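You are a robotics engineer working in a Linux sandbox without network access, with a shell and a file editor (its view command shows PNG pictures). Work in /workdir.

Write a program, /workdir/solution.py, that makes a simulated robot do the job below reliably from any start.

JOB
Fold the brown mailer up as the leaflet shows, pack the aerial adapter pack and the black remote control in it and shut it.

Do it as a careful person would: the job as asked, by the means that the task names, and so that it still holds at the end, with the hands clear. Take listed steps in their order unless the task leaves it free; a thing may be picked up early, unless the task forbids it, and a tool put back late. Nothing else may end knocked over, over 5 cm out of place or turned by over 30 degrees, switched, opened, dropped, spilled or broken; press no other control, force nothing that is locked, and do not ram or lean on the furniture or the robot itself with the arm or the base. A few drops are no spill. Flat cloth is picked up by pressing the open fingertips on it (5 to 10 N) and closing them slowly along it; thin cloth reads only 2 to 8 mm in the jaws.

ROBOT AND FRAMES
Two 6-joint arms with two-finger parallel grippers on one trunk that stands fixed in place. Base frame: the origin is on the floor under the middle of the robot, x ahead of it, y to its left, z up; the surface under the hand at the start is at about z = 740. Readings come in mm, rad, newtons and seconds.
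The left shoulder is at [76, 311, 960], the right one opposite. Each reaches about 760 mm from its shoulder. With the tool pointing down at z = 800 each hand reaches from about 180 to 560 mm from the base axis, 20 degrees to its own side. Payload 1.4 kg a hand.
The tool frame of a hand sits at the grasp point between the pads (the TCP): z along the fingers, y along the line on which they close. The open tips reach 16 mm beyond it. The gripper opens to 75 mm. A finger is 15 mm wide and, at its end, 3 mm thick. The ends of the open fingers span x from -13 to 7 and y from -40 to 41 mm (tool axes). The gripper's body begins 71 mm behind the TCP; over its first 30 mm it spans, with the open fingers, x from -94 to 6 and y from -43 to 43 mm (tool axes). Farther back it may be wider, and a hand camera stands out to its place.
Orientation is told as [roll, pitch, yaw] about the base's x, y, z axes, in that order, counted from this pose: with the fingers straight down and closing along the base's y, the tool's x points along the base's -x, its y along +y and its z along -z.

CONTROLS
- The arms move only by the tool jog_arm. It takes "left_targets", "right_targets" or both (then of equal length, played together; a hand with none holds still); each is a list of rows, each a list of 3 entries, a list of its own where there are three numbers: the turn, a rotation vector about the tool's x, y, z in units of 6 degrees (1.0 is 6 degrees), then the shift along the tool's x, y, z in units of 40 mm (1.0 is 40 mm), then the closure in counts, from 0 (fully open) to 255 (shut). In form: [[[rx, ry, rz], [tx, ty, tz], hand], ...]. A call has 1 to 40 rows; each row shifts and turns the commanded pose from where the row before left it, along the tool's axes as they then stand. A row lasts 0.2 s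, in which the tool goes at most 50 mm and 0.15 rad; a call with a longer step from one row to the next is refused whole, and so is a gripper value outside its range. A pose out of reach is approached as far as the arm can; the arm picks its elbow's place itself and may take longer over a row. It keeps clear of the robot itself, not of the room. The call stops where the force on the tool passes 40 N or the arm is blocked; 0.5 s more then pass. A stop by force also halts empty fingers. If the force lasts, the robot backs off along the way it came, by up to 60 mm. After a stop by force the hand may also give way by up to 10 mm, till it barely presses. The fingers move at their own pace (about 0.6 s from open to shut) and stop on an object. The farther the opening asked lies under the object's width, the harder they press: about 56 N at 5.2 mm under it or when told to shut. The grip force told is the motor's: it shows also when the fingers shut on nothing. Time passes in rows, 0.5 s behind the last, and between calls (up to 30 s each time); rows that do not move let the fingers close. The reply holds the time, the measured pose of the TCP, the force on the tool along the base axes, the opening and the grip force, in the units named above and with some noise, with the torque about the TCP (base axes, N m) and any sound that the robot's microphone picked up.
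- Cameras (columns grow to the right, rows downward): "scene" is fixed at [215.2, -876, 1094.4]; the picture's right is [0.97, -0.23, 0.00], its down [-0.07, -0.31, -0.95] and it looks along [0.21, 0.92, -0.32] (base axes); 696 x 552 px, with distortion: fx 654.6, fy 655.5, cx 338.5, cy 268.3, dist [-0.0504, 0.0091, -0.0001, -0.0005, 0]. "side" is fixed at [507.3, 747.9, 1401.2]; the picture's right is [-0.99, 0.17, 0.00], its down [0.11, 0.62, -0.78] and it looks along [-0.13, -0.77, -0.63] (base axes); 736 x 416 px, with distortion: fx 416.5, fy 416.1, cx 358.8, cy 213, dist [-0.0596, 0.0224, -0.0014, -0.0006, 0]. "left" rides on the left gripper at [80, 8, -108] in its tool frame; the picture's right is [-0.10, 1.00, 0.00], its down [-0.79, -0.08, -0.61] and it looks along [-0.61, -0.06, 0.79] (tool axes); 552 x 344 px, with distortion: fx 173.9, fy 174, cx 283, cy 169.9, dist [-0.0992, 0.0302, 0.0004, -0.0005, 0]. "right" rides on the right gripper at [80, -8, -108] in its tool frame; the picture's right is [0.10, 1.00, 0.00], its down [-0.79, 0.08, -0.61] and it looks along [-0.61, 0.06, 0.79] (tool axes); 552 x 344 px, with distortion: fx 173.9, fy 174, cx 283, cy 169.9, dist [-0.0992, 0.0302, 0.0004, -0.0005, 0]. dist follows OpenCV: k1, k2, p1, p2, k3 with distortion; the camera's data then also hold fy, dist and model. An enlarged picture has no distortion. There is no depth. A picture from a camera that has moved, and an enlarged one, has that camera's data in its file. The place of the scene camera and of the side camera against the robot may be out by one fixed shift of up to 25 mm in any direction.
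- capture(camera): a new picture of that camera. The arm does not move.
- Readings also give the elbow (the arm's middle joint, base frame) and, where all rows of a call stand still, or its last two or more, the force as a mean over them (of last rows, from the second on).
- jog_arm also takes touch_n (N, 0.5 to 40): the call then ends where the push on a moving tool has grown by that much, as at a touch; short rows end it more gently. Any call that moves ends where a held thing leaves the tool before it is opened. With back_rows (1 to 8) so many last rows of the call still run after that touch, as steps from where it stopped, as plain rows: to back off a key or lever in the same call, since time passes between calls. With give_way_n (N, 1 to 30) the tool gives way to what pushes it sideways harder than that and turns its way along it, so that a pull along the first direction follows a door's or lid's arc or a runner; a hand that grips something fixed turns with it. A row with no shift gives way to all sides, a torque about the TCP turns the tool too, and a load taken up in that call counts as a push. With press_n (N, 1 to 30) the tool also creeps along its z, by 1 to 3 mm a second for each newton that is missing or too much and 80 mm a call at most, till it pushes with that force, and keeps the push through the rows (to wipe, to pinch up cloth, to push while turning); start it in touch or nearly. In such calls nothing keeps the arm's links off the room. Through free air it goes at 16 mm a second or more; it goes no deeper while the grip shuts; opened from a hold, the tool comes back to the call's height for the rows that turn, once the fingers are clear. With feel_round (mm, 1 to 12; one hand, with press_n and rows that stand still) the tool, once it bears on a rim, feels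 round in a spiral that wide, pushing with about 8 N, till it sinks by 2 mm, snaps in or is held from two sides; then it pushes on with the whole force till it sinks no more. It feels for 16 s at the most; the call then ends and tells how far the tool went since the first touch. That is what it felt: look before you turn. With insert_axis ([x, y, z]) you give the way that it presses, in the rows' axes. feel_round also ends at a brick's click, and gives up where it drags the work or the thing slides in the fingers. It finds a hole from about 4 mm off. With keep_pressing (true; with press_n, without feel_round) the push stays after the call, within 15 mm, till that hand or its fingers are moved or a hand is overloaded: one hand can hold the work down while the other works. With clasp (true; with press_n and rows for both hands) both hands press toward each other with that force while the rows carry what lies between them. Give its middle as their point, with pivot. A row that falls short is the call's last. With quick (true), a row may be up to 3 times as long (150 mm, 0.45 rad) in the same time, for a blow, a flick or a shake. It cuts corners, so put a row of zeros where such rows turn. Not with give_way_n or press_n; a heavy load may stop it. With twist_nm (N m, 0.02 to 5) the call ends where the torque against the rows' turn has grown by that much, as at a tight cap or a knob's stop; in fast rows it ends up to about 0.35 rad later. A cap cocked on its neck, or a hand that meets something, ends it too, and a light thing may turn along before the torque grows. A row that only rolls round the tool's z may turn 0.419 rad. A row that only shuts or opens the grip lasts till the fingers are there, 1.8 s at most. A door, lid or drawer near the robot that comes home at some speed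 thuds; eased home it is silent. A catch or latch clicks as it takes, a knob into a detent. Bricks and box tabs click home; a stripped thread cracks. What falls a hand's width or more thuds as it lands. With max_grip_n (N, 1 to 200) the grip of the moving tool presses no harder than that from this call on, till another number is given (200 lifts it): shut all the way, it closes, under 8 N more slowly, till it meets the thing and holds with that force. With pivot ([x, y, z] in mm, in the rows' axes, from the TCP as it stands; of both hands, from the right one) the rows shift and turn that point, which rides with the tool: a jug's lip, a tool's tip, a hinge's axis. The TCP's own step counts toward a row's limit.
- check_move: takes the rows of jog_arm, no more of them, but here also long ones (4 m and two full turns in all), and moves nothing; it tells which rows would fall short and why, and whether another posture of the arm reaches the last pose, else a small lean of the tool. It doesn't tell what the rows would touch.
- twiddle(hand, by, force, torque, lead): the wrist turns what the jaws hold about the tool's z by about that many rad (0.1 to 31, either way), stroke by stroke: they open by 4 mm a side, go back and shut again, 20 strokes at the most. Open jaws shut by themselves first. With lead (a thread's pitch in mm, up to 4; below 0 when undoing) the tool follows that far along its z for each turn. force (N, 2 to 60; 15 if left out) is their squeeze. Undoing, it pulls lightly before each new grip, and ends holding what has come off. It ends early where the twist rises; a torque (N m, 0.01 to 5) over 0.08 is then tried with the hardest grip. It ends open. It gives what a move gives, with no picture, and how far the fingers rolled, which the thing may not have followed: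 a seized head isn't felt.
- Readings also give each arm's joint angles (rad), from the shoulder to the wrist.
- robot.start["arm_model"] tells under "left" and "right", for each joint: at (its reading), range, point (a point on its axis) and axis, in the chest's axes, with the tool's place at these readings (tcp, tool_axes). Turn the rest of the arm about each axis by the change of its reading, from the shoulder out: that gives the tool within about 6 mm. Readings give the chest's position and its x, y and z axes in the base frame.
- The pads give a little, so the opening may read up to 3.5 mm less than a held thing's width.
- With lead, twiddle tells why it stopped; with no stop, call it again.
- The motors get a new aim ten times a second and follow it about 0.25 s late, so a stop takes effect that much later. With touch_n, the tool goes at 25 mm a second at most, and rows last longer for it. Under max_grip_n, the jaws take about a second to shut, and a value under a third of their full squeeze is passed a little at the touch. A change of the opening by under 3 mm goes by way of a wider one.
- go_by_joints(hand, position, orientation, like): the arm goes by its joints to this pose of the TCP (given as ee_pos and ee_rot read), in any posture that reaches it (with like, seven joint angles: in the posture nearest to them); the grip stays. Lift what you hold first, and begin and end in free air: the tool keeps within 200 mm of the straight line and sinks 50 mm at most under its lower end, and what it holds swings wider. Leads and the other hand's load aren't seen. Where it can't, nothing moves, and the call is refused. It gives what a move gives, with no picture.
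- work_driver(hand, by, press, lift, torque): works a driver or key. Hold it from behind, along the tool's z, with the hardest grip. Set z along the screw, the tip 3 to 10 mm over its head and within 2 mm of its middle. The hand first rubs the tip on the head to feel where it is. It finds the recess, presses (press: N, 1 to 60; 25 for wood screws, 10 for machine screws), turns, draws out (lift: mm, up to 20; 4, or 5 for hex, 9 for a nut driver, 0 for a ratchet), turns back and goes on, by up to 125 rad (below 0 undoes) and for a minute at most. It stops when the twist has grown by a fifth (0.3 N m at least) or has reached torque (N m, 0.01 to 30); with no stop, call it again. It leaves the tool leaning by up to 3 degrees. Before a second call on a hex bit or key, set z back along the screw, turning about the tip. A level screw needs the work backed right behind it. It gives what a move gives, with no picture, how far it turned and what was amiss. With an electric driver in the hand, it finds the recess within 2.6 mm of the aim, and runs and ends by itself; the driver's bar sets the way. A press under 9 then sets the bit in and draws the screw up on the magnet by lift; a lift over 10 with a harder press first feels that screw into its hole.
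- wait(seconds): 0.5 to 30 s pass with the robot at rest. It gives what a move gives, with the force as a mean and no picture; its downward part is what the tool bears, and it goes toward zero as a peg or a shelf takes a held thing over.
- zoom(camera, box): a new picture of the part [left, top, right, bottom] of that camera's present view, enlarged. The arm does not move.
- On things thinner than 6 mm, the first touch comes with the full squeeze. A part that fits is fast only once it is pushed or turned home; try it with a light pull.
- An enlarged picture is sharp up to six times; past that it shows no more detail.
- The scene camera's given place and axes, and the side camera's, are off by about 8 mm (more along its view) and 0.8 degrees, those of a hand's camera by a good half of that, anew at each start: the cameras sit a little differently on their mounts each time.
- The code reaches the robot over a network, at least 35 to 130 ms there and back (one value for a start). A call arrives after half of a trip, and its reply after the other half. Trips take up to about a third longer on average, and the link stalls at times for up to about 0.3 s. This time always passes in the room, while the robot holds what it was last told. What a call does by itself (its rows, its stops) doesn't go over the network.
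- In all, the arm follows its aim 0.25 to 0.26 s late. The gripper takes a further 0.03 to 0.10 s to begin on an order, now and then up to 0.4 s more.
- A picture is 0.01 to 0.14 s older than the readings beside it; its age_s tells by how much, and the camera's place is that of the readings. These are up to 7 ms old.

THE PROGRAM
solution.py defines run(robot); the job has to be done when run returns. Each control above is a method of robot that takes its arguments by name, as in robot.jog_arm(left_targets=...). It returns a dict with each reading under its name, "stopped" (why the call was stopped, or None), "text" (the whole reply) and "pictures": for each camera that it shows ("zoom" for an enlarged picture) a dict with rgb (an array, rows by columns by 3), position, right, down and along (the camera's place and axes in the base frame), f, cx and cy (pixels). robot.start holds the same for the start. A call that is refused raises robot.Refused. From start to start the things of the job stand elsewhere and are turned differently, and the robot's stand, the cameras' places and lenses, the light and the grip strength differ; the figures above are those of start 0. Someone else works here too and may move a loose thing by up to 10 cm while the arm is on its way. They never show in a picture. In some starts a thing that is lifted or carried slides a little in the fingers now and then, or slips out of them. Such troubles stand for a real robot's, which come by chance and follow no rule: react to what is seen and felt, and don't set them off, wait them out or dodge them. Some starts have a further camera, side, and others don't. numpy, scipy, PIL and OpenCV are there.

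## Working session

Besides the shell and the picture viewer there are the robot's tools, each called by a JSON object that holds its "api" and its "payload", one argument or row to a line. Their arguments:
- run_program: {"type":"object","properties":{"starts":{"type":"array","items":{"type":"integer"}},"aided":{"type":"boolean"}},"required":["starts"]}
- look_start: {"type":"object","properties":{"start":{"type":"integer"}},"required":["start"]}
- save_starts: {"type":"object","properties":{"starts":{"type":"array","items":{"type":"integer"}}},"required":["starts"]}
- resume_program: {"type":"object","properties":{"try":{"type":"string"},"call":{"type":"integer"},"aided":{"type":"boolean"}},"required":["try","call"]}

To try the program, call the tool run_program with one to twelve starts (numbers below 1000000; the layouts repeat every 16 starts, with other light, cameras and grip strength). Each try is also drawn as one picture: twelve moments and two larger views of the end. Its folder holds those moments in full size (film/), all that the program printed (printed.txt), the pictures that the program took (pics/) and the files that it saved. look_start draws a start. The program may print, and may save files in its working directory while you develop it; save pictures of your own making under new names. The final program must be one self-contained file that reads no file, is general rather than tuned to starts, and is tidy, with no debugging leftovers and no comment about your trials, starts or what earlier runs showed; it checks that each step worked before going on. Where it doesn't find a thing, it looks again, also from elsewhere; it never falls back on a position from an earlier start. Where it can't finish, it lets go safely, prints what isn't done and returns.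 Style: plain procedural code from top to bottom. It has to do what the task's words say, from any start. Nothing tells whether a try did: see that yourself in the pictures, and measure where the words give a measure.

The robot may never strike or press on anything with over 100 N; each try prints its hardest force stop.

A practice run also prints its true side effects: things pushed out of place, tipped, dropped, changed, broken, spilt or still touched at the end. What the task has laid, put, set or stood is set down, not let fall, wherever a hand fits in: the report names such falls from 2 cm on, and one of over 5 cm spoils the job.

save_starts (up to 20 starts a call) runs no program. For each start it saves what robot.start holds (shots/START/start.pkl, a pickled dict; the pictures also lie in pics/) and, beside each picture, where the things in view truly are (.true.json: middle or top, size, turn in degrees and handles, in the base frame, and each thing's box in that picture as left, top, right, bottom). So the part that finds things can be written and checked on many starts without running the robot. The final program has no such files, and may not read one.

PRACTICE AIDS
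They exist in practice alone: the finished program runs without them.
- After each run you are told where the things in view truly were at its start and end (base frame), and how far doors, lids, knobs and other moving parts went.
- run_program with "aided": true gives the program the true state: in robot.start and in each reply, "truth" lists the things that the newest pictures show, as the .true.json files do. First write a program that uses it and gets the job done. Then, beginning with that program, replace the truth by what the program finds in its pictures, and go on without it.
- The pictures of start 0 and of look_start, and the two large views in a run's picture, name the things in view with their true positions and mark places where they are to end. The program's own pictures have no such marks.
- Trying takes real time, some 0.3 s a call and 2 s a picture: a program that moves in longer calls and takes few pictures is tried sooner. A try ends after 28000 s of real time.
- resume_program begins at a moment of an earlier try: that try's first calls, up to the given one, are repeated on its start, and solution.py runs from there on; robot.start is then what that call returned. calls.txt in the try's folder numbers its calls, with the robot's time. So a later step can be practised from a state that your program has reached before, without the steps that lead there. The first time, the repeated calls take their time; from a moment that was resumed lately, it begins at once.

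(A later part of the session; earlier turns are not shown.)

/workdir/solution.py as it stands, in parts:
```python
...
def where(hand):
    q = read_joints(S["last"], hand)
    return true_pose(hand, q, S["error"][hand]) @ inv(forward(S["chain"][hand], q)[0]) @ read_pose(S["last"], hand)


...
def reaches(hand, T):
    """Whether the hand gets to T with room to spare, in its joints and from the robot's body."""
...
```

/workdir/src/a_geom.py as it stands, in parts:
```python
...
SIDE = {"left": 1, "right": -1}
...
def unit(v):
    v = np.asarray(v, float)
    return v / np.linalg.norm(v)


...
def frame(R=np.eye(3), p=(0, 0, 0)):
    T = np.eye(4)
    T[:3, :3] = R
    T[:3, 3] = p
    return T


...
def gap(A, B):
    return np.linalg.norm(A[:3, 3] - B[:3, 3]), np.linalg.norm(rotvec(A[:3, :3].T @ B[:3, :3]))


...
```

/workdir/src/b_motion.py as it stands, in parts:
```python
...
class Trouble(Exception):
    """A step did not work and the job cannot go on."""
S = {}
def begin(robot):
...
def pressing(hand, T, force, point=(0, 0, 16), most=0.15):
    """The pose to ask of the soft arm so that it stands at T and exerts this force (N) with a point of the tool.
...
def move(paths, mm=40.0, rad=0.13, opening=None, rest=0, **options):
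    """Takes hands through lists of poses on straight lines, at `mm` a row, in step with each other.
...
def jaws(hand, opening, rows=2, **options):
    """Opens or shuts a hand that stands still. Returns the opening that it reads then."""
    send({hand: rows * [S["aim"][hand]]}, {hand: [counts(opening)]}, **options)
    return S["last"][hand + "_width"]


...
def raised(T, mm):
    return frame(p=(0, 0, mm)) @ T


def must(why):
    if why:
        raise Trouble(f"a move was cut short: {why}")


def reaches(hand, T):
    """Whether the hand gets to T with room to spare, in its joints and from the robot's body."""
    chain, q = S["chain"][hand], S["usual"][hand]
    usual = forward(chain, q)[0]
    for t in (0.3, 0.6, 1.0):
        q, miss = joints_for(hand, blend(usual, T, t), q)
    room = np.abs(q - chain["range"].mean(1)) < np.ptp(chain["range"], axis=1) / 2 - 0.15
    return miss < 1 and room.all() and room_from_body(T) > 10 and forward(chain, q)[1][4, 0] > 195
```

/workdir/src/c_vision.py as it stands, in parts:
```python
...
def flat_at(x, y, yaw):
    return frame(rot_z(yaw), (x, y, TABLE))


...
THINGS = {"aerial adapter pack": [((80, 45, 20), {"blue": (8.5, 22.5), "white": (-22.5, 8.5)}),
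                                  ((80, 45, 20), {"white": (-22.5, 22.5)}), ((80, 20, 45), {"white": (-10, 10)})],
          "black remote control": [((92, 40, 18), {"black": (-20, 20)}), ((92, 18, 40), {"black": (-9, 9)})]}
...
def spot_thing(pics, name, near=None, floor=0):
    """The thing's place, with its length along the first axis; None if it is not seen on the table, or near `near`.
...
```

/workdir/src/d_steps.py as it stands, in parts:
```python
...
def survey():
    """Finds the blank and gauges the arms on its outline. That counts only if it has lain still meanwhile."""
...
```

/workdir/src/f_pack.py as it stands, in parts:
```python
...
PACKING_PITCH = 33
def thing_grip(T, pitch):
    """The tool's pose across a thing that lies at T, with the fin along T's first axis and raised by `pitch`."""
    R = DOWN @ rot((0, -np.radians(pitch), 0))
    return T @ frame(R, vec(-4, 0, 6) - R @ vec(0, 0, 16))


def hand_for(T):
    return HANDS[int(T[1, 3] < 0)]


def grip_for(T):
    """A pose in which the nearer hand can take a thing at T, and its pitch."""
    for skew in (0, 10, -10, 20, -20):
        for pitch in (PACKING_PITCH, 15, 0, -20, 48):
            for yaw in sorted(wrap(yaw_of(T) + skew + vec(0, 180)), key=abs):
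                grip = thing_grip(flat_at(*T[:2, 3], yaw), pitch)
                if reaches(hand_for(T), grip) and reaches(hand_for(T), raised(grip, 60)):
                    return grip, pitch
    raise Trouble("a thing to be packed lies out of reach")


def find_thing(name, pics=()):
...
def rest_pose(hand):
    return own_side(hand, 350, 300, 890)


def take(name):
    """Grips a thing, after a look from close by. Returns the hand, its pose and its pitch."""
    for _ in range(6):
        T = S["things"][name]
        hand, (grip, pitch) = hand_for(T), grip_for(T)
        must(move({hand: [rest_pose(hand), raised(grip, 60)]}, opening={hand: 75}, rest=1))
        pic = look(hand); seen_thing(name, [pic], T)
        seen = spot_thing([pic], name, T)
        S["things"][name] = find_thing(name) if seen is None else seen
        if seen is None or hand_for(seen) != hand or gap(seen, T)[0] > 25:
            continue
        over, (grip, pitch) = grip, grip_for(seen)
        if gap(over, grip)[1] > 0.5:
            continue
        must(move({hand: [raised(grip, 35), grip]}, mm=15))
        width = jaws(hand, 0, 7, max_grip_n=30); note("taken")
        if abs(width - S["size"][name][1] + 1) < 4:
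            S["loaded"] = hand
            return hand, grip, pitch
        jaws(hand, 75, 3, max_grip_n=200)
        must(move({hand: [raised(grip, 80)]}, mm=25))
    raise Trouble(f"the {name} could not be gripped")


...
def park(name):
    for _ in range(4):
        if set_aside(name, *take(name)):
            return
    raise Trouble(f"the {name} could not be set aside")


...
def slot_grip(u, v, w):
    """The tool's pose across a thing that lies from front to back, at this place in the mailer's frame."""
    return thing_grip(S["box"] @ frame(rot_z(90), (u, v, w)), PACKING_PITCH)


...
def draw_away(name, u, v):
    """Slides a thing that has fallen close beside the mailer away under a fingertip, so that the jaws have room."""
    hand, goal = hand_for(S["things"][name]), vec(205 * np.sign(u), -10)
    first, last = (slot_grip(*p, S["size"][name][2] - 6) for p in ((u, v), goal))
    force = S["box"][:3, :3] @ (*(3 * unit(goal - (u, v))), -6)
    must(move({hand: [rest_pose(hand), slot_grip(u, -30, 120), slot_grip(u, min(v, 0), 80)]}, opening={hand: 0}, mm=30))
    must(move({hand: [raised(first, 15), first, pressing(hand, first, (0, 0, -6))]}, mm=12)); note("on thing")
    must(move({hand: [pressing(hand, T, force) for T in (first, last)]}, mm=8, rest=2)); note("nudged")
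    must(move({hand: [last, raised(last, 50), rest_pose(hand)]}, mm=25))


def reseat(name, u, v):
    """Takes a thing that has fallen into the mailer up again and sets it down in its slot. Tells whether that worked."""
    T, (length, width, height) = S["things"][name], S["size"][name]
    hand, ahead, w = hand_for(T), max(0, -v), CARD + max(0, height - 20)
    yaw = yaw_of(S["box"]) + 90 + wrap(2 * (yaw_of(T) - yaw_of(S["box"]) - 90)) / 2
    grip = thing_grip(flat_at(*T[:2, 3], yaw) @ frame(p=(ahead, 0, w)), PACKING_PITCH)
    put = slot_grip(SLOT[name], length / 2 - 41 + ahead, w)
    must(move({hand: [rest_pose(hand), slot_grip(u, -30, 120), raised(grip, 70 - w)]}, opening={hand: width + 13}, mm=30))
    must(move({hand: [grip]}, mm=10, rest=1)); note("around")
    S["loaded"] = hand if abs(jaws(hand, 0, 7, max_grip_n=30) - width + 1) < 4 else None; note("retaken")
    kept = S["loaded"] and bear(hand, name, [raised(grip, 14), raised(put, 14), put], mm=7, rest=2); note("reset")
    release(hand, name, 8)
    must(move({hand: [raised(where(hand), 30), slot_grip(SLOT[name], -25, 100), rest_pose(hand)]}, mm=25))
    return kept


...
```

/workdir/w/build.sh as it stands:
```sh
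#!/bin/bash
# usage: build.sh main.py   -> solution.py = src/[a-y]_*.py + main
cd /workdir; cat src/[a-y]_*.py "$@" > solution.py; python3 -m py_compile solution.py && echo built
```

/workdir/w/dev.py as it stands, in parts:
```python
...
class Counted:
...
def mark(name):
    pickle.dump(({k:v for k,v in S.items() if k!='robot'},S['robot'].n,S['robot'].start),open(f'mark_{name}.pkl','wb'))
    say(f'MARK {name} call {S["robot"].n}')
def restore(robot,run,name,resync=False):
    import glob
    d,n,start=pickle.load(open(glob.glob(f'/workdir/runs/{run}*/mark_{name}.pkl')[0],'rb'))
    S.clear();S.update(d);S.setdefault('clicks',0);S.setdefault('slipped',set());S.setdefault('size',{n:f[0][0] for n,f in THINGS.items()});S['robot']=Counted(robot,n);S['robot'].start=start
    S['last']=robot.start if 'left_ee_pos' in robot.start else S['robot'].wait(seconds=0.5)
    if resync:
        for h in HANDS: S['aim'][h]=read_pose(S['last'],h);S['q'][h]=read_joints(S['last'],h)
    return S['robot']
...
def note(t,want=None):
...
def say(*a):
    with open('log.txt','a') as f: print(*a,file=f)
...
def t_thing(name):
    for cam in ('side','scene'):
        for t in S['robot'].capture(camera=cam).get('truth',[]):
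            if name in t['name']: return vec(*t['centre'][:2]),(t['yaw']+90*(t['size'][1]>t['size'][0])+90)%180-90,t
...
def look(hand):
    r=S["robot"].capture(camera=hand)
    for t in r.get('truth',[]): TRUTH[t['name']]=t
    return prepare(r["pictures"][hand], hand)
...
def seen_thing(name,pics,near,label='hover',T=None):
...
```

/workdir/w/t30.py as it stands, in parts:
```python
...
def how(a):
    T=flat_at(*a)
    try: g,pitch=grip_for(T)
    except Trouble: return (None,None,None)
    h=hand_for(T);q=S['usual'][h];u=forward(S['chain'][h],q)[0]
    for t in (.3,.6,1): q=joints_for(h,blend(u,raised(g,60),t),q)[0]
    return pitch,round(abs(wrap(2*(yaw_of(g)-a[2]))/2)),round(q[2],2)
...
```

```bash
cd /workdir && grep -n "reaches(" src/*.py | grep -v "reaches=" | cut -c1-170; grep -n "grip_for\|def unit\|def gap\|def yaw_of" src/*.py | cut -c1-150
python3 - <<'EOF'
p='/workdir/src/f_pack.py';s=open(p).read()
def rep(a,b):
    global s
    assert s.count(a)==1,a
    s=s.replace(a,b)
rep('''take a thing at T, and its pitch."""''','''take a thing at T, and its pitch; None for both if there is none."""''')
rep('(PACKING_PITCH, 15, 0, -20, 48)','(PACKING_PITCH, 15, 0, -20)')
rep('''    raise Trouble("a thing to be packed lies out of reach")
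''','''    return None, None
''')
a=s.index('def take(name):');b=s.index('        must(move({hand: [raised(grip, 35), grip]}, mm=15))')
s=s[:a]+'''def look_closely(name, hand, over):
    """Looks at a thing from this pose, once the arm has stopped swinging. Tells whether it lies about where it did."""
    T = S["things"][name]
    must(move({hand: [rest_pose(hand), over]}, opening={hand: 75}, rest=9))
    pic = look(hand); seen_thing(name, [pic], T)
    seen = spot_thing([pic], name, T)
    S["things"][name] = find_thing(name) if seen is None else seen
    return seen is not None and hand_for(seen) == hand and gap(seen, T)[0] < 25


def slide(hand, first, last):
    """Slides what lies under the shut fingertips from one pose to the other."""
    force = 3 * unit((last - first)[:3, 3]) - (0, 0, 6)
    must(move({hand: [raised(first, 15), first, pressing(hand, first, (0, 0, -6))]}, mm=12)); note("on thing")
    must(move({hand: [pressing(hand, T, force) for T in (first, last)]}, mm=8, rest=2)); note("nudged")
    must(move({hand: [last, raised(last, 50), rest_pose(hand)]}, mm=25))


def reaching_out(name, short):
    """A pose that points away from the shoulder, with the fingertips level with the thing's top and so far short of it."""
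    T = S["things"][name]
    dx, dy = T[:2, 3] - (76, 311 * SIDE[hand_for(T)])
    return thing_grip(flat_at(*T[:2, 3], np.degrees(np.arctan2(dy, dx))) @ frame(p=(-short, 0, S["size"][name][2] - 6)), 42)


def draw_closer(name):
    """Slides a thing that lies too far out for a grip toward the robot."""
    hand = hand_for(S["things"][name])
    if look_closely(name, hand, raised(reaching_out(name, 20), 80)):
        jaws(hand, 0, 4)
        slide(hand, reaching_out(name, 0), reaching_out(name, 90))
        S["things"][name] = find_thing(name)


def take(name):
    """Grips a thing, after a look from close by. Returns the hand, its pose and its pitch."""
    for _ in range(8):
        hand, over = hand_for(S["things"][name]), grip_for(S["things"][name])[0]
        if over is None:
            draw_closer(name)
            continue
        if not look_closely(name, hand, raised(over, 60)):
            continue
        grip, pitch = grip_for(S["things"][name])
        if grip is None or gap(over, grip)[1] > 0.5:
            continue
'''+s[b:]
a=s.index('    force = S["box"][:3, :3] @ (*(3 * unit(goal');b=s.index('def reseat')
s=s[:a]+'''    must(move({hand: [rest_pose(hand), slot_grip(u, -30, 120), slot_grip(u, min(v, 0), 80)]}, opening={hand: 0}, mm=30))
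    slide(hand, first, last)


'''+s[b:]
open(p,'w').write(s)
p='/workdir/src/b_motion.py';s=open(p).read()
rep('''in its joints and from the robot's body."""''','''in its joints, from the robot's body and from a stretched elbow."""''')
rep('return miss < 1 and room.all() and room_from_body','return miss < 1 and room.all() and q[2] > 0.6 and room_from_body')
open(p,'w').write(s)
EOF
cat > w/f9.py <<'EOF'
def main(robot):
    robot=Counted(robot);begin(robot)
    pics=survey();S['foot']=700
    S["things"] = {name: find_thing(name, pics) for name in THINGS}
    name=max(THINGS,key=lambda n:S['things'][n][0,3]);T0=S['things'][name];hand=hand_for(T0)
    look_closely(name,hand,raised(reaching_out(name,20),80));jaws(hand,0,4)
    slide(hand,reaching_out(name,0),reaching_out(name,-100));say('staged',name,t_thing(name)[:2]);mark('staged')
    S['things'][name]=T0
    park(name);say('end',t_thing(name)[:2],S['things'][name][:2,3])
EOF
sed -i 's/    try: g,pitch=grip_for(T)/    g,pitch=grip_for(T)/; s/    except Trouble: return (None,None,None)/    if g is None: return (None,None,None)/' w/t30.py; python3 w/t30.py | tail -2; w/build.sh w/dev.py w/f9.py
```

```text
src/b_motion.py:197:def reaches(hand, T):
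src/f_pack.py:25:                if reaches(hand_for(T), grip) and reaches(hand_for(T), raised(grip, 60)):
src/a_geom.py:22:def unit(v):
src/a_geom.py:68:def gap(A, B):
src/a_geom.py:72:def yaw_of(T):
src/f_pack.py:19:def grip_for(T):
src/f_pack.py:47:        hand, (grip, pitch) = hand_for(T), grip_for(T)
src/f_pack.py:54:        over, (grip, pitch) = grip, grip_for(seen)
src/f_pack.py:110:    return np.abs(corners(name)[:, 1]).min() < 385 or grip_for(S["things"][name])[1] != PACKING_PITCH
Counter({(33, 0): 376, (0, 0): 31, (15, 0): 31, (-20, 0): 26, (None, None): 9, (-20, 20): 3, (33, 10): 3, (33, 20): 1}) 1 480
[164. 246.  26.] None; [ 163. -396. -158.] None; [ 163. -438. -162.] None; [619. 260.  81.] None; [653. 229.  85.] None; [635. 171.  76.] None; [602. 119.  72.] None; [634. 239.  93.] None; [ 674. -323.  123.] None; built
```

{"api": "run_program", "payload": {
  "starts": [138,11],
  "aided": true
}}

```text
start 138: the program ran to its end; ended at 107 s after 56 calls; force stops 0; side effects: none; picture: runs/112_start138/film.png
truly, at the start (base frame, mm): brown mailer middle [457.0, -85.0, 741.0], turned -66.0 degrees; aerial adapter pack middle [386.0, -381.0, 750.0], turned -29.0 degrees; brown mailer inside top [461.0, -83.0, 743.0], turned -66.0 degrees; black remote control middle [559.0, 201.0, 749.0], turned -6.0 degrees; brown mailer right front ear middle [426.0, -225.0, 741.0], turned to -0.0 degrees (shut 90.0, open 0.0); brown mailer front wall middle [377.0, -121.0, 741.0], turned to 0.0 degrees (shut 90.0, open 0.0); brown mailer right outer wall middle [509.0, -199.0, 741.0], turned to -0.0 degrees (shut 90.0, open 0.0); brown mailer right wall top middle [523.0, -231.0, 741.0], turned to 0.0 degrees (shut 90.0, open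 0.0); brown mailer right inner wall middle [537.0, -262.0, 741.0], turned to 0.0 degrees (shut 90.0, open 0.0); brown mailer left front ear middle [331.0, -16.0, 741.0], turned to -0.0 degrees (shut 90.0, open 0.0); brown mailer right back ear middle [583.0, -154.0, 741.0], turned to 0.0 degrees (shut 90.0, open 0.0); brown mailer left outer wall middle [406.0, 29.0, 741.0], turned to -0.0 degrees (shut 90.0, open 0.0); brown mailer back wall middle [537.0, -49.0, 741.0], turned to -0.0 degrees (shut 90.0, open 0.0); brown mailer left wall top middle [391.0, 61.0, 741.0], turned to 0.0 degrees (shut 90.0, open 0.0); brown mailer left inner wall middle [377.0, 92.0, 741.0], turned to 0.0 degrees (shut 90.0, open 0.0); brown mailer left back ear middle [489.0, 56.0, 741.0], turned to 0.0 degrees (shut 90.0, open 0.0)
truly, at the end (base frame, mm): brown mailer middle [457.0, -85.0, 741.0], turned -66.0 degrees; aerial adapter pack middle [386.0, -381.0, 750.0], turned -29.0 degrees; brown mailer inside top [461.0, -83.0, 743.0], turned -66.0 degrees; black remote control middle [406.0, 422.0, 749.0], turned 89.0 degrees; brown mailer left inner wall middle [377.0, 92.0, 741.0], turned to 0.0 degrees (shut 90.0, open 0.0); brown mailer right front ear middle [426.0, -225.0, 741.0], turned to -0.0 degrees (shut 90.0, open 0.0); brown mailer left wall top middle [391.0, 61.0, 741.0], turned to 0.0 degrees (shut 90.0, open 0.0); brown mailer left outer wall middle [406.0, 29.0, 741.0], turned to -0.0 degrees (shut 90.0, open 0.0); brown mailer left back ear middle [489.0, 56.0, 741.0], turned to 0.0 degrees (shut 90.0, open 0.0); brown mailer front wall middle [377.0, -121.0, 741.0], turned to 0.0 degrees (shut 90.0, open 0.0); brown mailer right wall top middle [523.0,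 -231.0, 741.0], turned to 0.0 degrees (shut 90.0, open 0.0); brown mailer right inner wall middle [537.0, -262.0, 741.0], turned to 0.0 degrees (shut 90.0, open 0.0); brown mailer right outer wall middle [509.0, -199.0, 741.0], turned to -0.0 degrees (shut 90.0, open 0.0); brown mailer left lid wing middle [573.0, 83.0, 741.0], turned to 0.0 degrees (shut 90.0, open 0.0); brown mailer left front ear middle [331.0, -16.0, 741.0], turned to -0.0 degrees (shut 90.0, open 0.0); brown mailer right back ear middle [583.0, -154.0, 741.0], turned to 0.0 degrees (shut 90.0, open 0.0)
truly, parts that move: brown mailer right front ear turns from 90 (shut) to 0 (open) degrees: -0 at the start, -0 to -0 on the way, -0 at the end; brown mailer front wall turns from 90 (shut) to 0 (open) degrees: 0 at the start, 0 to 0 on the way, 0 at the end; brown mailer right outer wall turns from 90 (shut) to 0 (open) degrees: -0 at the start, -0 to -0 on the way, -0 at the end; brown mailer right wall top turns from 90 (shut) to 0 (open) degrees: 0 at the start, 0 to 0 on the way, 0 at the end; brown mailer right inner wall turns from 90 (shut) to 0 (open) degrees: 0 at the start, 0 to 0 on the way, 0 at the end; brown mailer left front ear turns from 90 (shut) to 0 (open) degrees: -0 at the start, -0 to -0 on the way, -0 at the end; brown mailer right back ear turns from 90 (shut) to 0 (open) degrees: 0 at the start, 0 to 0 on the way, 0 at the end; brown mailer left outer wall turns from 90 (shut) to 0 (open) degrees: -0 at the start, -0 to -0 on the way, -0 at the end

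start 11: the program ran to its end; ended at 99 s after 53 calls; force stops 0; side effects: none; picture: runs/112_start11/film.png
truly, at the start (base frame, mm): brown mailer middle [510.0, 5.0, 741.0], turned 68.0 degrees; aerial adapter pack middle [588.0, -366.0, 750.0], turned 134.0 degrees; brown mailer inside top [506.0, 7.0, 743.0], turned 68.0 degrees; black remote control middle [426.0, 299.0, 749.0], turned -35.0 degrees; brown mailer tuck flap middle [271.0, 100.0, 741.0], turned to -0.0 degrees (shut 90.0, open 0.0); brown mailer lid middle [348.0, 70.0, 741.0], turned to -0.0 degrees (shut 90.0, open 0.0); brown mailer right lid wing middle [386.0, 168.0, 741.0], turned to 0.0 degrees (shut 90.0, open 0.0); brown mailer back wall middle [428.0, 38.0, 741.0], turned to -0.0 degrees (shut 90.0, open 0.0); brown mailer left lid wing middle [308.0, -28.0, 741.0], turned to 0.0 degrees (shut 90.0, open 0.0); brown mailer right back ear middle [472.0, 144.0, 741.0], turned to 0.0 degrees (shut 90.0, open 0.0); brown mailer left back ear middle [387.0, -70.0, 741.0], turned to 0.0 degrees (shut 90.0, open 0.0); brown mailer right outer wall middle [556.0, 121.0, 741.0], turned to -0.0 degrees (shut 90.0, open 0.0); brown mailer right wall top middle [569.0, 154.0, 741.0], turned to 0.0 degrees (shut 90.0, open 0.0); brown mailer left outer wall middle [464.0, -111.0, 741.0], turned to -0.0 degrees (shut 90.0, open 0.0); brown mailer right inner wall middle [582.0, 185.0, 741.0], turned to 0.0 degrees (shut 90.0, open 0.0); brown mailer left wall top middle [451.0, -143.0, 741.0], turned to 0.0 degrees (shut 90.0, open 0.0)
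truly, at the end (base frame, mm): brown mailer middle [510.0, 5.0, 741.0], turned 68.0 degrees; aerial adapter pack middle [402.0, -429.0, 750.0], turned 180.0 degrees; brown mailer inside top [506.0, 7.0, 743.0], turned 68.0 degrees; black remote control middle [426.0, 299.0, 749.0], turned -35.0 degrees; brown mailer left inner wall middle [438.0, -175.0, 741.0], turned to 0.0 degrees (shut 90.0, open 0.0); brown mailer left wall top middle [451.0, -143.0, 741.0], turned to 0.0 degrees (shut 90.0, open 0.0); brown mailer left outer wall middle [464.0, -111.0, 741.0], turned to -0.0 degrees (shut 90.0, open 0.0); brown mailer left back ear middle [387.0, -70.0, 741.0], turned to 0.0 degrees (shut 90.0, open 0.0); brown mailer right lid wing middle [386.0, 168.0, 741.0], turned to 0.0 degrees (shut 90.0, open 0.0); brown mailer left front ear middle [548.0, -134.0, 741.0], turned to -0.0 degrees (shut 90.0, open 0.0); brown mailer left lid wing middle [308.0, -28.0, 741.0], turned to 0.0 degrees (shut 90.0, open 0.0); brown mailer tuck flap middle [271.0, 100.0, 741.0], turned to -0.0 degrees (shut 90.0, open 0.0); brown mailer right back ear middle [472.0, 144.0, 741.0], turned to 0.0 degrees (shut 90.0, open 0.0); brown mailer lid middle [348.0, 70.0, 741.0], turned to -0.0 degrees (shut 90.0, open 0.0); brown mailer back wall middle [428.0, 38.0, 741.0], turned to -0.0 degrees (shut 90.0, open 0.0); brown mailer right inner wall middle [582.0, 185.0, 741.0], turned to 0.0 degrees (shut 90.0, open 0.0)
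truly, parts that move: brown mailer tuck flap turns from 90 (shut) to 0 (open) degrees: -0 at the start, -0 to -0 on the way, -0 at the end; brown mailer lid turns from 90 (shut) to 0 (open) degrees: -0 at the start, -0 to -0 on the way, -0 at the end; brown mailer right lid wing turns from 90 (shut) to 0 (open) degrees: 0 at the start, 0 to 0 on the way, 0 at the end; brown mailer back wall turns from 90 (shut) to 0 (open) degrees: -0 at the start, -0 to -0 on the way, -0 at the end; brown mailer left lid wing turns from 90 (shut) to 0 (open) degrees: 0 at the start, 0 to 0 on the way, 0 at the end; brown mailer right back ear turns from 90 (shut) to 0 (open) degrees: 0 at the start, 0 to 0 on the way, 0 at the end; brown mailer left back ear turns from 90 (shut) to 0 (open) degrees: 0 at the start, 0 to 0 on the way, 0 at the end; brown mailer right outer wall turns from 90 (shut) to 0 (open) degrees: -0 at the start, -0 to -0 on the way, -0 at the end
```

```bash
cd /workdir && cp w/final_v4.py solution.py; cat runs/112*/log.txt | cut -c1-200
```

```text
survey 16 0.4 0.001 0.59
THING aerial [ 588. -366.] [0.82] (array([ 1.4, -1.4]), 0)
on thing t=37 L[64 198 145]F[1 1 0]w75g0 R[-316 -206  21]F[0 1 8]w0g41 off-2,-2,-0,z0,t0 
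nudged t=42 R[-289 -305  22]F[-1 2 6]w0g41 off-2,-2,-0,z0,t0 
staged aerial adapter pack (array([ 688., -379.]), -46.0)
MARK staged call 31
THING aerial [ 688. -379.] [0.53] (array([ 5., -2.]), -2)
THING aerial [ 688. -379.] [0.56] (array([ 1.5, -4.2]), -2)
THING aerial [ 688. -379.] [0.61] (array([ 2.2, -2.1]), -2)
on thing t=70 off-2,-2,-0,z0,t0 
nudged t=74 R[-314 -216  19]F[0 -3 9]w0g38 off-2,-2,-0,z0,t0 
THING aerial [ 601. -369.] [0.84] (array([ 1.5, -2.8]), 0)
taken t=91 L[222 314 214]F[0 0 -1]w75g0 R[-310 -222  6]F[1 -2 0]w43g29 off-2,-2,-0,z0,t0 
parked t=97 R[-444 -55  6]F[0 1 0]w70g0 off-2,-2,-0,z0,t0 
end (array([ 402., -429.]), 0.0) [ 400. -425.]
MARK end call 53
survey 16 0.0 0.0 0.56
THING black  [559. 201.] [0.94] (array([ 1.2, -1.9]), 0)
on thing t=36 L[-222 210  22]F[-1 -2 9]w0g36 R[ 9 -121 143]F[1 0 0]w75g0 off3,-0,0,z0,t0 
nudged t=40 L[-157 296  24]F[0 0 4]w0g37 off3,-0,0,z0,t0 
staged black remote control (array([664., 180.]), 84.0)
MARK staged call 31
THING black  [664. 180.] [0.8] (array([ 7.7, -6.2]), -2)
THING black  [664. 180.] [0.93] (array([-0.4, -6.1]), 0)
on thing t=64 L[-157 300  23]F[-2 -2 9]w0g40 off3,-0,0,z0,t0 
   stop: stopped in row 18 (left hand): the arm was blocked (hand on something outside); the commanded pose is now the  clicks 0
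nudged t=72 L[-208 228  21]F[2 2 10]w0g40 off3,-0,0,z0,t0 
THING black  [581. 195.] [0.85] (array([10.5, -3.9]), 0)
THING black  [581. 195.] [0.85] (array([10.5, -3.9]), 0)
taken t=97 L[-214 236  5]F[-1 0 0]w40g30 R[162 -242 211]F[0 1 0]w75g0 off3,-0,0,z0,t0 
parked t=104 L[-488 149  5]F[0 -1 1]w65g0 off3,-0,0,z0,t0 
end (array([406., 422.]), -1.0) [400. 425.]
MARK end call 56
```

```bash
cd /workdir && python3 - <<'EOF'
p='/workdir/src/f_pack.py';s=open(p).read()
def rep(a,b):
    global s
    assert s.count(a)==1,a
    s=s.replace(a,b)
rep('''    """Slides what lies under the shut fingertips from one pose to the other."""''','''    """Slides what lies under the shut fingertips from one pose to the other, or as far as the arm gets."""''')
rep('''    must(move({hand: [pressing(hand, T, force) for T in (first, last)]}, mm=8, rest=2)); note("nudged")
    must(move({hand: [last, raised(last, 50), rest_pose(hand)]}, mm=25))
''','''    if move({hand: [pressing(hand, T, force) for T in (first, last)]}, mm=8, rest=2):
        last = where(hand)
    must(move({hand: [last, raised(last, 50), rest_pose(hand)]}, mm=25)); note("nudged")
''')
rep('''    hand = hand_for(S["things"][name])
    if look_closely(name, hand, raised(reaching_out(name, 20), 80)):
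''','''    hand = hand_for(S["things"][name])
    if not reaches(hand, reaching_out(name, 90)):
        raise Trouble(f"the {name} lies out of reach")
    if look_closely(name, hand, raised(reaching_out(name, 20), 80)):
''')
open(p,'w').write(s)
EOF
python3 w/t30.py | head -32 | awk '{print}' | grep -v "(33, 0" ; cat w/final.py | head -40; python3 w/final.py && cp solution.py w/final_v5.py && diff w/final_v4.py w/final_v5.py; awk 'length>125' solution.py | wc -l; python3 -m pyflakes solution.py 2>&1 | head
```

```text
[ 312. -479.    7.] (0, 0, np.float64(1.92))
[257. 230.  27.] (-20, 0, np.float64(2.09))
[ 240. -448. -156.] (-20, 0, np.float64(2.11))
[559. 201.  84.] (33, 10, np.float64(0.88))
"""writes the final solution.py: src without dev hooks"""
import re,glob,ast,sys
HOOKS={'note','stage','seen','seen_thing','say','dump','failed'}
src=''.join(open(f).read() for f in sorted(glob.glob('/workdir/src/[a-y]_*.py')))
lines=src.split('\n');cuts=[]
def is_hook(n):
    if isinstance(n,ast.Expr) and isinstance(n.value,ast.Call) and isinstance(n.value.func,ast.Name): return n.value.func.id in HOOKS
    if isinstance(n,ast.Assign) and isinstance(n.targets[0],ast.Subscript): return getattr(n.targets[0].slice,'value',None)=='dbg'
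for n in ast.walk(ast.parse(src)):
    if is_hook(n): assert n.lineno==n.end_lineno;cuts.append((n.lineno-1,n.col_offset,n.end_col_offset))
for l,a,b in sorted(cuts,reverse=True):
    t=lines[l];t=(t[:a].rstrip().rstrip(';')+t[b:]) if t[:a].strip() else (t[:a]+t[b:].lstrip('; '))
    lines[l]=t if t.strip() else None
out='\n'.join(l for l in lines if l is not None)
out=re.sub(r'\n+# ----','\n\n\n# ----',out).rstrip()+'\n'
tree=ast.parse(out)
used={n.id for n in ast.walk(tree) if isinstance(n,ast.Name) and isinstance(n.ctx,ast.Load)}
top=[n.name for n in tree.body if isinstance(n,(ast.FunctionDef,ast.ClassDef))]+[t.id for n in tree.body if isinstance(n,ast.Assign) for t in ast.walk(n.targets[0]) if isinstance(t,ast.Name)]
print('unused',[t for t in top if t not in used and t!='run'],'twice',{t for t in top if top.count(t)>1})
import builtins
for f in tree.body:
    if isinstance(f,ast.FunctionDef):
        st={n.id for n in ast.walk(f) if isinstance(n,ast.Name) and isinstance(n.ctx,ast.Store)}|{a.arg for a in ast.walk(f) if isinstance(a,ast.arg)}|{n.name for n in ast.walk(f) if isinstance(n,(ast.FunctionDef,ast.ExceptHandler)) and n is not f}
        ld={n.id for n in ast.walk(f) if isinstance(n,ast.Name) and isinstance(n.ctx,ast.Load)}
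        u=st-ld-{'_',None};m=ld-st-set(top)-set(dir(builtins))-{'np','cv2','re','suppress','product','Rotation'}
        if u or m: print(f.name,'unused',u,'missing',m)
print('semicolons',[l.strip()[:50] for l in out.split('\n') if '; ' in l and '"""' not in l and not l.strip().startswith('#')])
print('long',sum(len(l)>125 for l in out.split('\n')),'lines',out.count('\n'))
open(sys.argv[1] if len(sys.argv)>1 else '/workdir/solution.py','w').write(out)
unused [] twice set()
semicolons []
long 0 lines 1734
385c385
<     """Whether the hand gets to T with room to spare, in its joints and from the robot's body."""
---
>     """Whether the hand gets to T with room to spare, in its joints, from the robot's body and from a stretched elbow."""
391c391
<     return miss < 1 and room.all() and room_from_body(T) > 10 and forward(chain, q)[1][4, 0] > 195
---
>     return miss < 1 and room.all() and q[2] > 0.6 and room_from_body(T) > 10 and forward(chain, q)[1][4, 0] > 195
1276c1276
<     """A pose in which the nearer hand can take a thing at T, and its pitch."""
---
>     """A pose in which the nearer hand can take a thing at T, and its pitch; None for both if there is none."""
1278c1278
<         for pitch in (PACKING_PITCH, 15, 0, -20, 48):
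---
>         for pitch in (PACKING_PITCH, 15, 0, -20):
1283c1283
<     raise Trouble("a thing to be packed lies out of reach")
---
>     return None, None
1298a1299,1335
> def look_closely(name, hand, over):
>     """Looks at a thing from this pose, once the arm has stopped swinging. Tells whether it lies about where it did."""
>     T = S["things"][name]
>     must(move({hand: [rest_pose(hand), over]}, opening={hand: 75}, rest=9))
>     pic = look(hand)
>     seen = spot_thing([pic], name, T)
>     S["things"][name] = find_thing(name) if seen is None else seen
>     return seen is not None and hand_for(seen) == hand and gap(seen, T)[0] < 25
> 
> 
> def slide(hand, first, last):
>     """Slides what lies under the shut fingertips from one pose to the other, or as far as the arm gets."""
>     force = 3 * unit((last - first)[:3, 3]) - (0, 0, 6)
>     must(move({hand: [raised(first, 15), first, pressing(hand, first, (0, 0, -6))]}, mm=12))
>     if move({hand: [pressing(hand, T, force) for T in (first, last)]}, mm=8, rest=2):
>         last = where(hand)
>     must(move({hand: [last, raised(last, 50), rest_pose(hand)]}, mm=25))
> 
> 
> def reaching_out(name, short):
>     """A pose that points away from the shoulder, with the fingertips level with the thing's top and so far short of it."""
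>     T = S["things"][name]
>     dx, dy = T[:2, 3] - (76, 311 * SIDE[hand_for(T)])
>     return thing_grip(flat_at(*T[:2, 3], np.degrees(np.arctan2(dy, dx))) @ frame(p=(-short, 0, S["size"][name][2] - 6)), 42)
> 
> 
> def draw_closer(name):
>     """Slides a thing that lies too far out for a grip toward the robot."""
>     hand = hand_for(S["things"][name])
>     if not reaches(hand, reaching_out(name, 90)):
>         raise Trouble(f"the {name} lies out of reach")
>     if look_closely(name, hand, raised(reaching_out(name, 20), 80)):
>         jaws(hand, 0, 4)
>         slide(hand, reaching_out(name, 0), reaching_out(name, 90))
>         S["things"][name] = find_thing(name)
> 
> 
1301,1308c1338,1343
<     for _ in range(6):
<         T = S["things"][name]
<         hand, (grip, pitch) = hand_for(T), grip_for(T)
<         must(move({hand: [rest_pose(hand), raised(grip, 60)]}, opening={hand: 75}, rest=1))
<         pic = look(hand)
<         seen = spot_thing([pic], name, T)
<         S["things"][name] = find_thing(name) if seen is None else seen
<         if seen is None or hand_for(seen) != hand or gap(seen, T)[0] > 25:
---
>     for _ in range(8):
>         hand, over = hand_for(S["things"][name]), grip_for(S["things"][name])[0]
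>         if over is None:
>             draw_closer(name)
>             continue
>         if not look_closely(name, hand, raised(over, 60)):
1310,1311c1345,1346
<         over, (grip, pitch) = grip, grip_for(seen)
<         if gap(over, grip)[1] > 0.5:
---
>         grip, pitch = grip_for(S["things"][name])
>         if grip is None or gap(over, grip)[1] > 0.5:
1392d1426
<     force = S["box"][:3, :3] @ (*(3 * unit(goal - (u, v))), -6)
1394,1396c1428
<     must(move({hand: [raised(first, 15), first, pressing(hand, first, (0, 0, -6))]}, mm=12))
<     must(move({hand: [pressing(hand, T, force) for T in (first, last)]}, mm=8, rest=2))
<     must(move({hand: [last, raised(last, 50), rest_pose(hand)]}, mm=25))
---
>     slide(hand, first, last)
0
python3.13: No module named pyflakes
```

```bash
cd /workdir
cat > w/f10.py <<'EOF'
def main(robot):
    restore(robot,'112_start138','staged')
    name='black remote control';S['things'][name]=flat_at(559,201,84)
    park(name);say('end',t_thing(name)[:2],S['things'][name][:2,3])
EOF
w/build.sh w/dev.py w/f10.py
```

```text
built
```

{"api": "resume_program", "payload": {
  "try": "112_start138",
  "call": 31,
  "aided": true
}}

```text
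start 138: the program ran to its end; ended at 108 s after 27 calls; force stops 0; side effects: none; picture: runs/113_start138/film.png
truly, at the start (base frame, mm): brown mailer middle [457.0, -85.0, 741.0], turned -66.0 degrees; aerial adapter pack middle [386.0, -381.0, 750.0], turned -29.0 degrees; brown mailer inside top [461.0, -83.0, 743.0], turned -66.0 degrees; black remote control middle [559.0, 201.0, 749.0], turned -6.0 degrees; brown mailer right front ear middle [426.0, -225.0, 741.0], turned to -0.0 degrees (shut 90.0, open 0.0); brown mailer front wall middle [377.0, -121.0, 741.0], turned to 0.0 degrees (shut 90.0, open 0.0); brown mailer right outer wall middle [509.0, -199.0, 741.0], turned to -0.0 degrees (shut 90.0, open 0.0); brown mailer right wall top middle [523.0, -231.0, 741.0], turned to 0.0 degrees (shut 90.0, open 0.0); brown mailer right inner wall middle [537.0, -262.0, 741.0], turned to 0.0 degrees (shut 90.0, open 0.0); brown mailer left front ear middle [331.0, -16.0, 741.0], turned to -0.0 degrees (shut 90.0, open 0.0); brown mailer right back ear middle [583.0, -154.0, 741.0], turned to 0.0 degrees (shut 90.0, open 0.0); brown mailer left outer wall middle [406.0, 29.0, 741.0], turned to -0.0 degrees (shut 90.0, open 0.0); brown mailer back wall middle [537.0, -49.0, 741.0], turned to -0.0 degrees (shut 90.0, open 0.0); brown mailer left wall top middle [391.0, 61.0, 741.0], turned to 0.0 degrees (shut 90.0, open 0.0); brown mailer left inner wall middle [377.0, 92.0, 741.0], turned to 0.0 degrees (shut 90.0, open 0.0); brown mailer left back ear middle [489.0, 56.0, 741.0], turned to 0.0 degrees (shut 90.0, open 0.0)
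truly, at the end (base frame, mm): brown mailer middle [457.0, -85.0, 741.0], turned -66.0 degrees; aerial adapter pack middle [386.0, -381.0, 750.0], turned -29.0 degrees; brown mailer inside top [461.0, -83.0, 743.0], turned -66.0 degrees; black remote control middle [422.0, 423.0, 749.0], turned 91.0 degrees; brown mailer left inner wall middle [377.0, 92.0, 741.0], turned to 0.0 degrees (shut 90.0, open 0.0); brown mailer right front ear middle [426.0, -225.0, 741.0], turned to -0.0 degrees (shut 90.0, open 0.0); brown mailer left wall top middle [391.0, 61.0, 741.0], turned to 0.0 degrees (shut 90.0, open 0.0); brown mailer left outer wall middle [406.0, 29.0, 741.0], turned to -0.0 degrees (shut 90.0, open 0.0); brown mailer left back ear middle [489.0, 56.0, 741.0], turned to 0.0 degrees (shut 90.0, open 0.0); brown mailer front wall middle [377.0, -121.0, 741.0], turned to 0.0 degrees (shut 90.0, open 0.0); brown mailer right wall top middle [523.0, -231.0, 741.0], turned to 0.0 degrees (shut 90.0, open 0.0); brown mailer right inner wall middle [537.0, -262.0, 741.0], turned to 0.0 degrees (shut 90.0, open 0.0); brown mailer right outer wall middle [509.0, -199.0, 741.0], turned to -0.0 degrees (shut 90.0, open 0.0); brown mailer left lid wing middle [573.0, 83.0, 741.0], turned to 0.0 degrees (shut 90.0, open 0.0); brown mailer left front ear middle [331.0, -16.0, 741.0], turned to -0.0 degrees (shut 90.0, open 0.0); brown mailer right back ear middle [583.0, -154.0, 741.0], turned to 0.0 degrees (shut 90.0, open 0.0)
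truly, parts that move: brown mailer right front ear turns from 90 (shut) to 0 (open) degrees: -0 at the start, -0 to -0 on the way, -0 at the end; brown mailer front wall turns from 90 (shut) to 0 (open) degrees: 0 at the start, 0 to 0 on the way, 0 at the end; brown mailer right outer wall turns from 90 (shut) to 0 (open) degrees: -0 at the start, -0 to -0 on the way, -0 at the end; brown mailer right wall top turns from 90 (shut) to 0 (open) degrees: 0 at the start, 0 to 0 on the way, 0 at the end; brown mailer right inner wall turns from 90 (shut) to 0 (open) degrees: 0 at the start, 0 to 0 on the way, 0 at the end; brown mailer left front ear turns from 90 (shut) to 0 (open) degrees: -0 at the start, -0 to -0 on the way, -0 at the end; brown mailer right back ear turns from 90 (shut) to 0 (open) degrees: 0 at the start, 0 to 0 on the way, 0 at the end; brown mailer left outer wall turns from 90 (shut) to 0 (open) degrees: -0 at the start, -0 to -0 on the way, -0 at the end
```

```bash
cd /workdir && cp w/final_v5.py solution.py; cat runs/113*/log.txt | cut -c1-200
```

```text
THING black  [664. 180.] [0.81] (array([ 5.3, -2.5]), -2)
THING black  [664. 180.] [0.94] (array([-0.4, -6.1]), 0)
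on thing t=64 L[-157 300  23]F[0 -1 11]w0g40 R[ 9 -121 143]F[0 -1 0]w75g0 off3,-0,0,z0,t0 
   stop: stopped in row 18 (left hand): the arm was blocked (hand on something outside); the commanded pose is now the  clicks 0
   stop: stopped in row 7 (left hand): the arm was blocked (hand on something outside); the commanded pose is now the m clicks 0
nudged t=77 L[-391  59 135]F[1 2 1]w0g40 off3,-0,0,z0,t0 
THING black  [581. 195.] [0.85] (array([10.6, -4.9]), 0)
THING black  [581. 195.] [0.84] (array([ 9.6, -5. ]), 0)
taken t=99 L[-213 237  5]F[0 0 1]w40g31 R[162 -242 211]F[0 1 0]w75g0 off3,-0,0,z0,t0 
parked t=106 L[-487 150  6]F[0 0 1]w66g0 off3,-0,0,z0,t0 
end (array([422., 423.]), 1.0) [400. 425.]
MARK end call 58
```

```bash
cd /workdir && sed -i 's/for T in (first, last)\]}, mm=8, rest=2):/for T in (first, last)]}, mm=8, rest=2, jolts=0):/' src/f_pack.py && grep -n "jolts=0):" src/f_pack.py && python3 w/final.py && cp solution.py w/final_v5.py && rm -rf src_bak_114 && cp -r src src_bak_114 && python3 -m py_compile solution.py && grep -c "" solution.py && grep -n "truth\|pickle\|open(\|dbg\|note(\|say(" solution.py
```

```text
57:    if move({hand: [pressing(hand, T, force) for T in (first, last)]}, mm=8, rest=2, jolts=0):
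unused [] twice set()
semicolons []
long 0 lines 1734
1734
```

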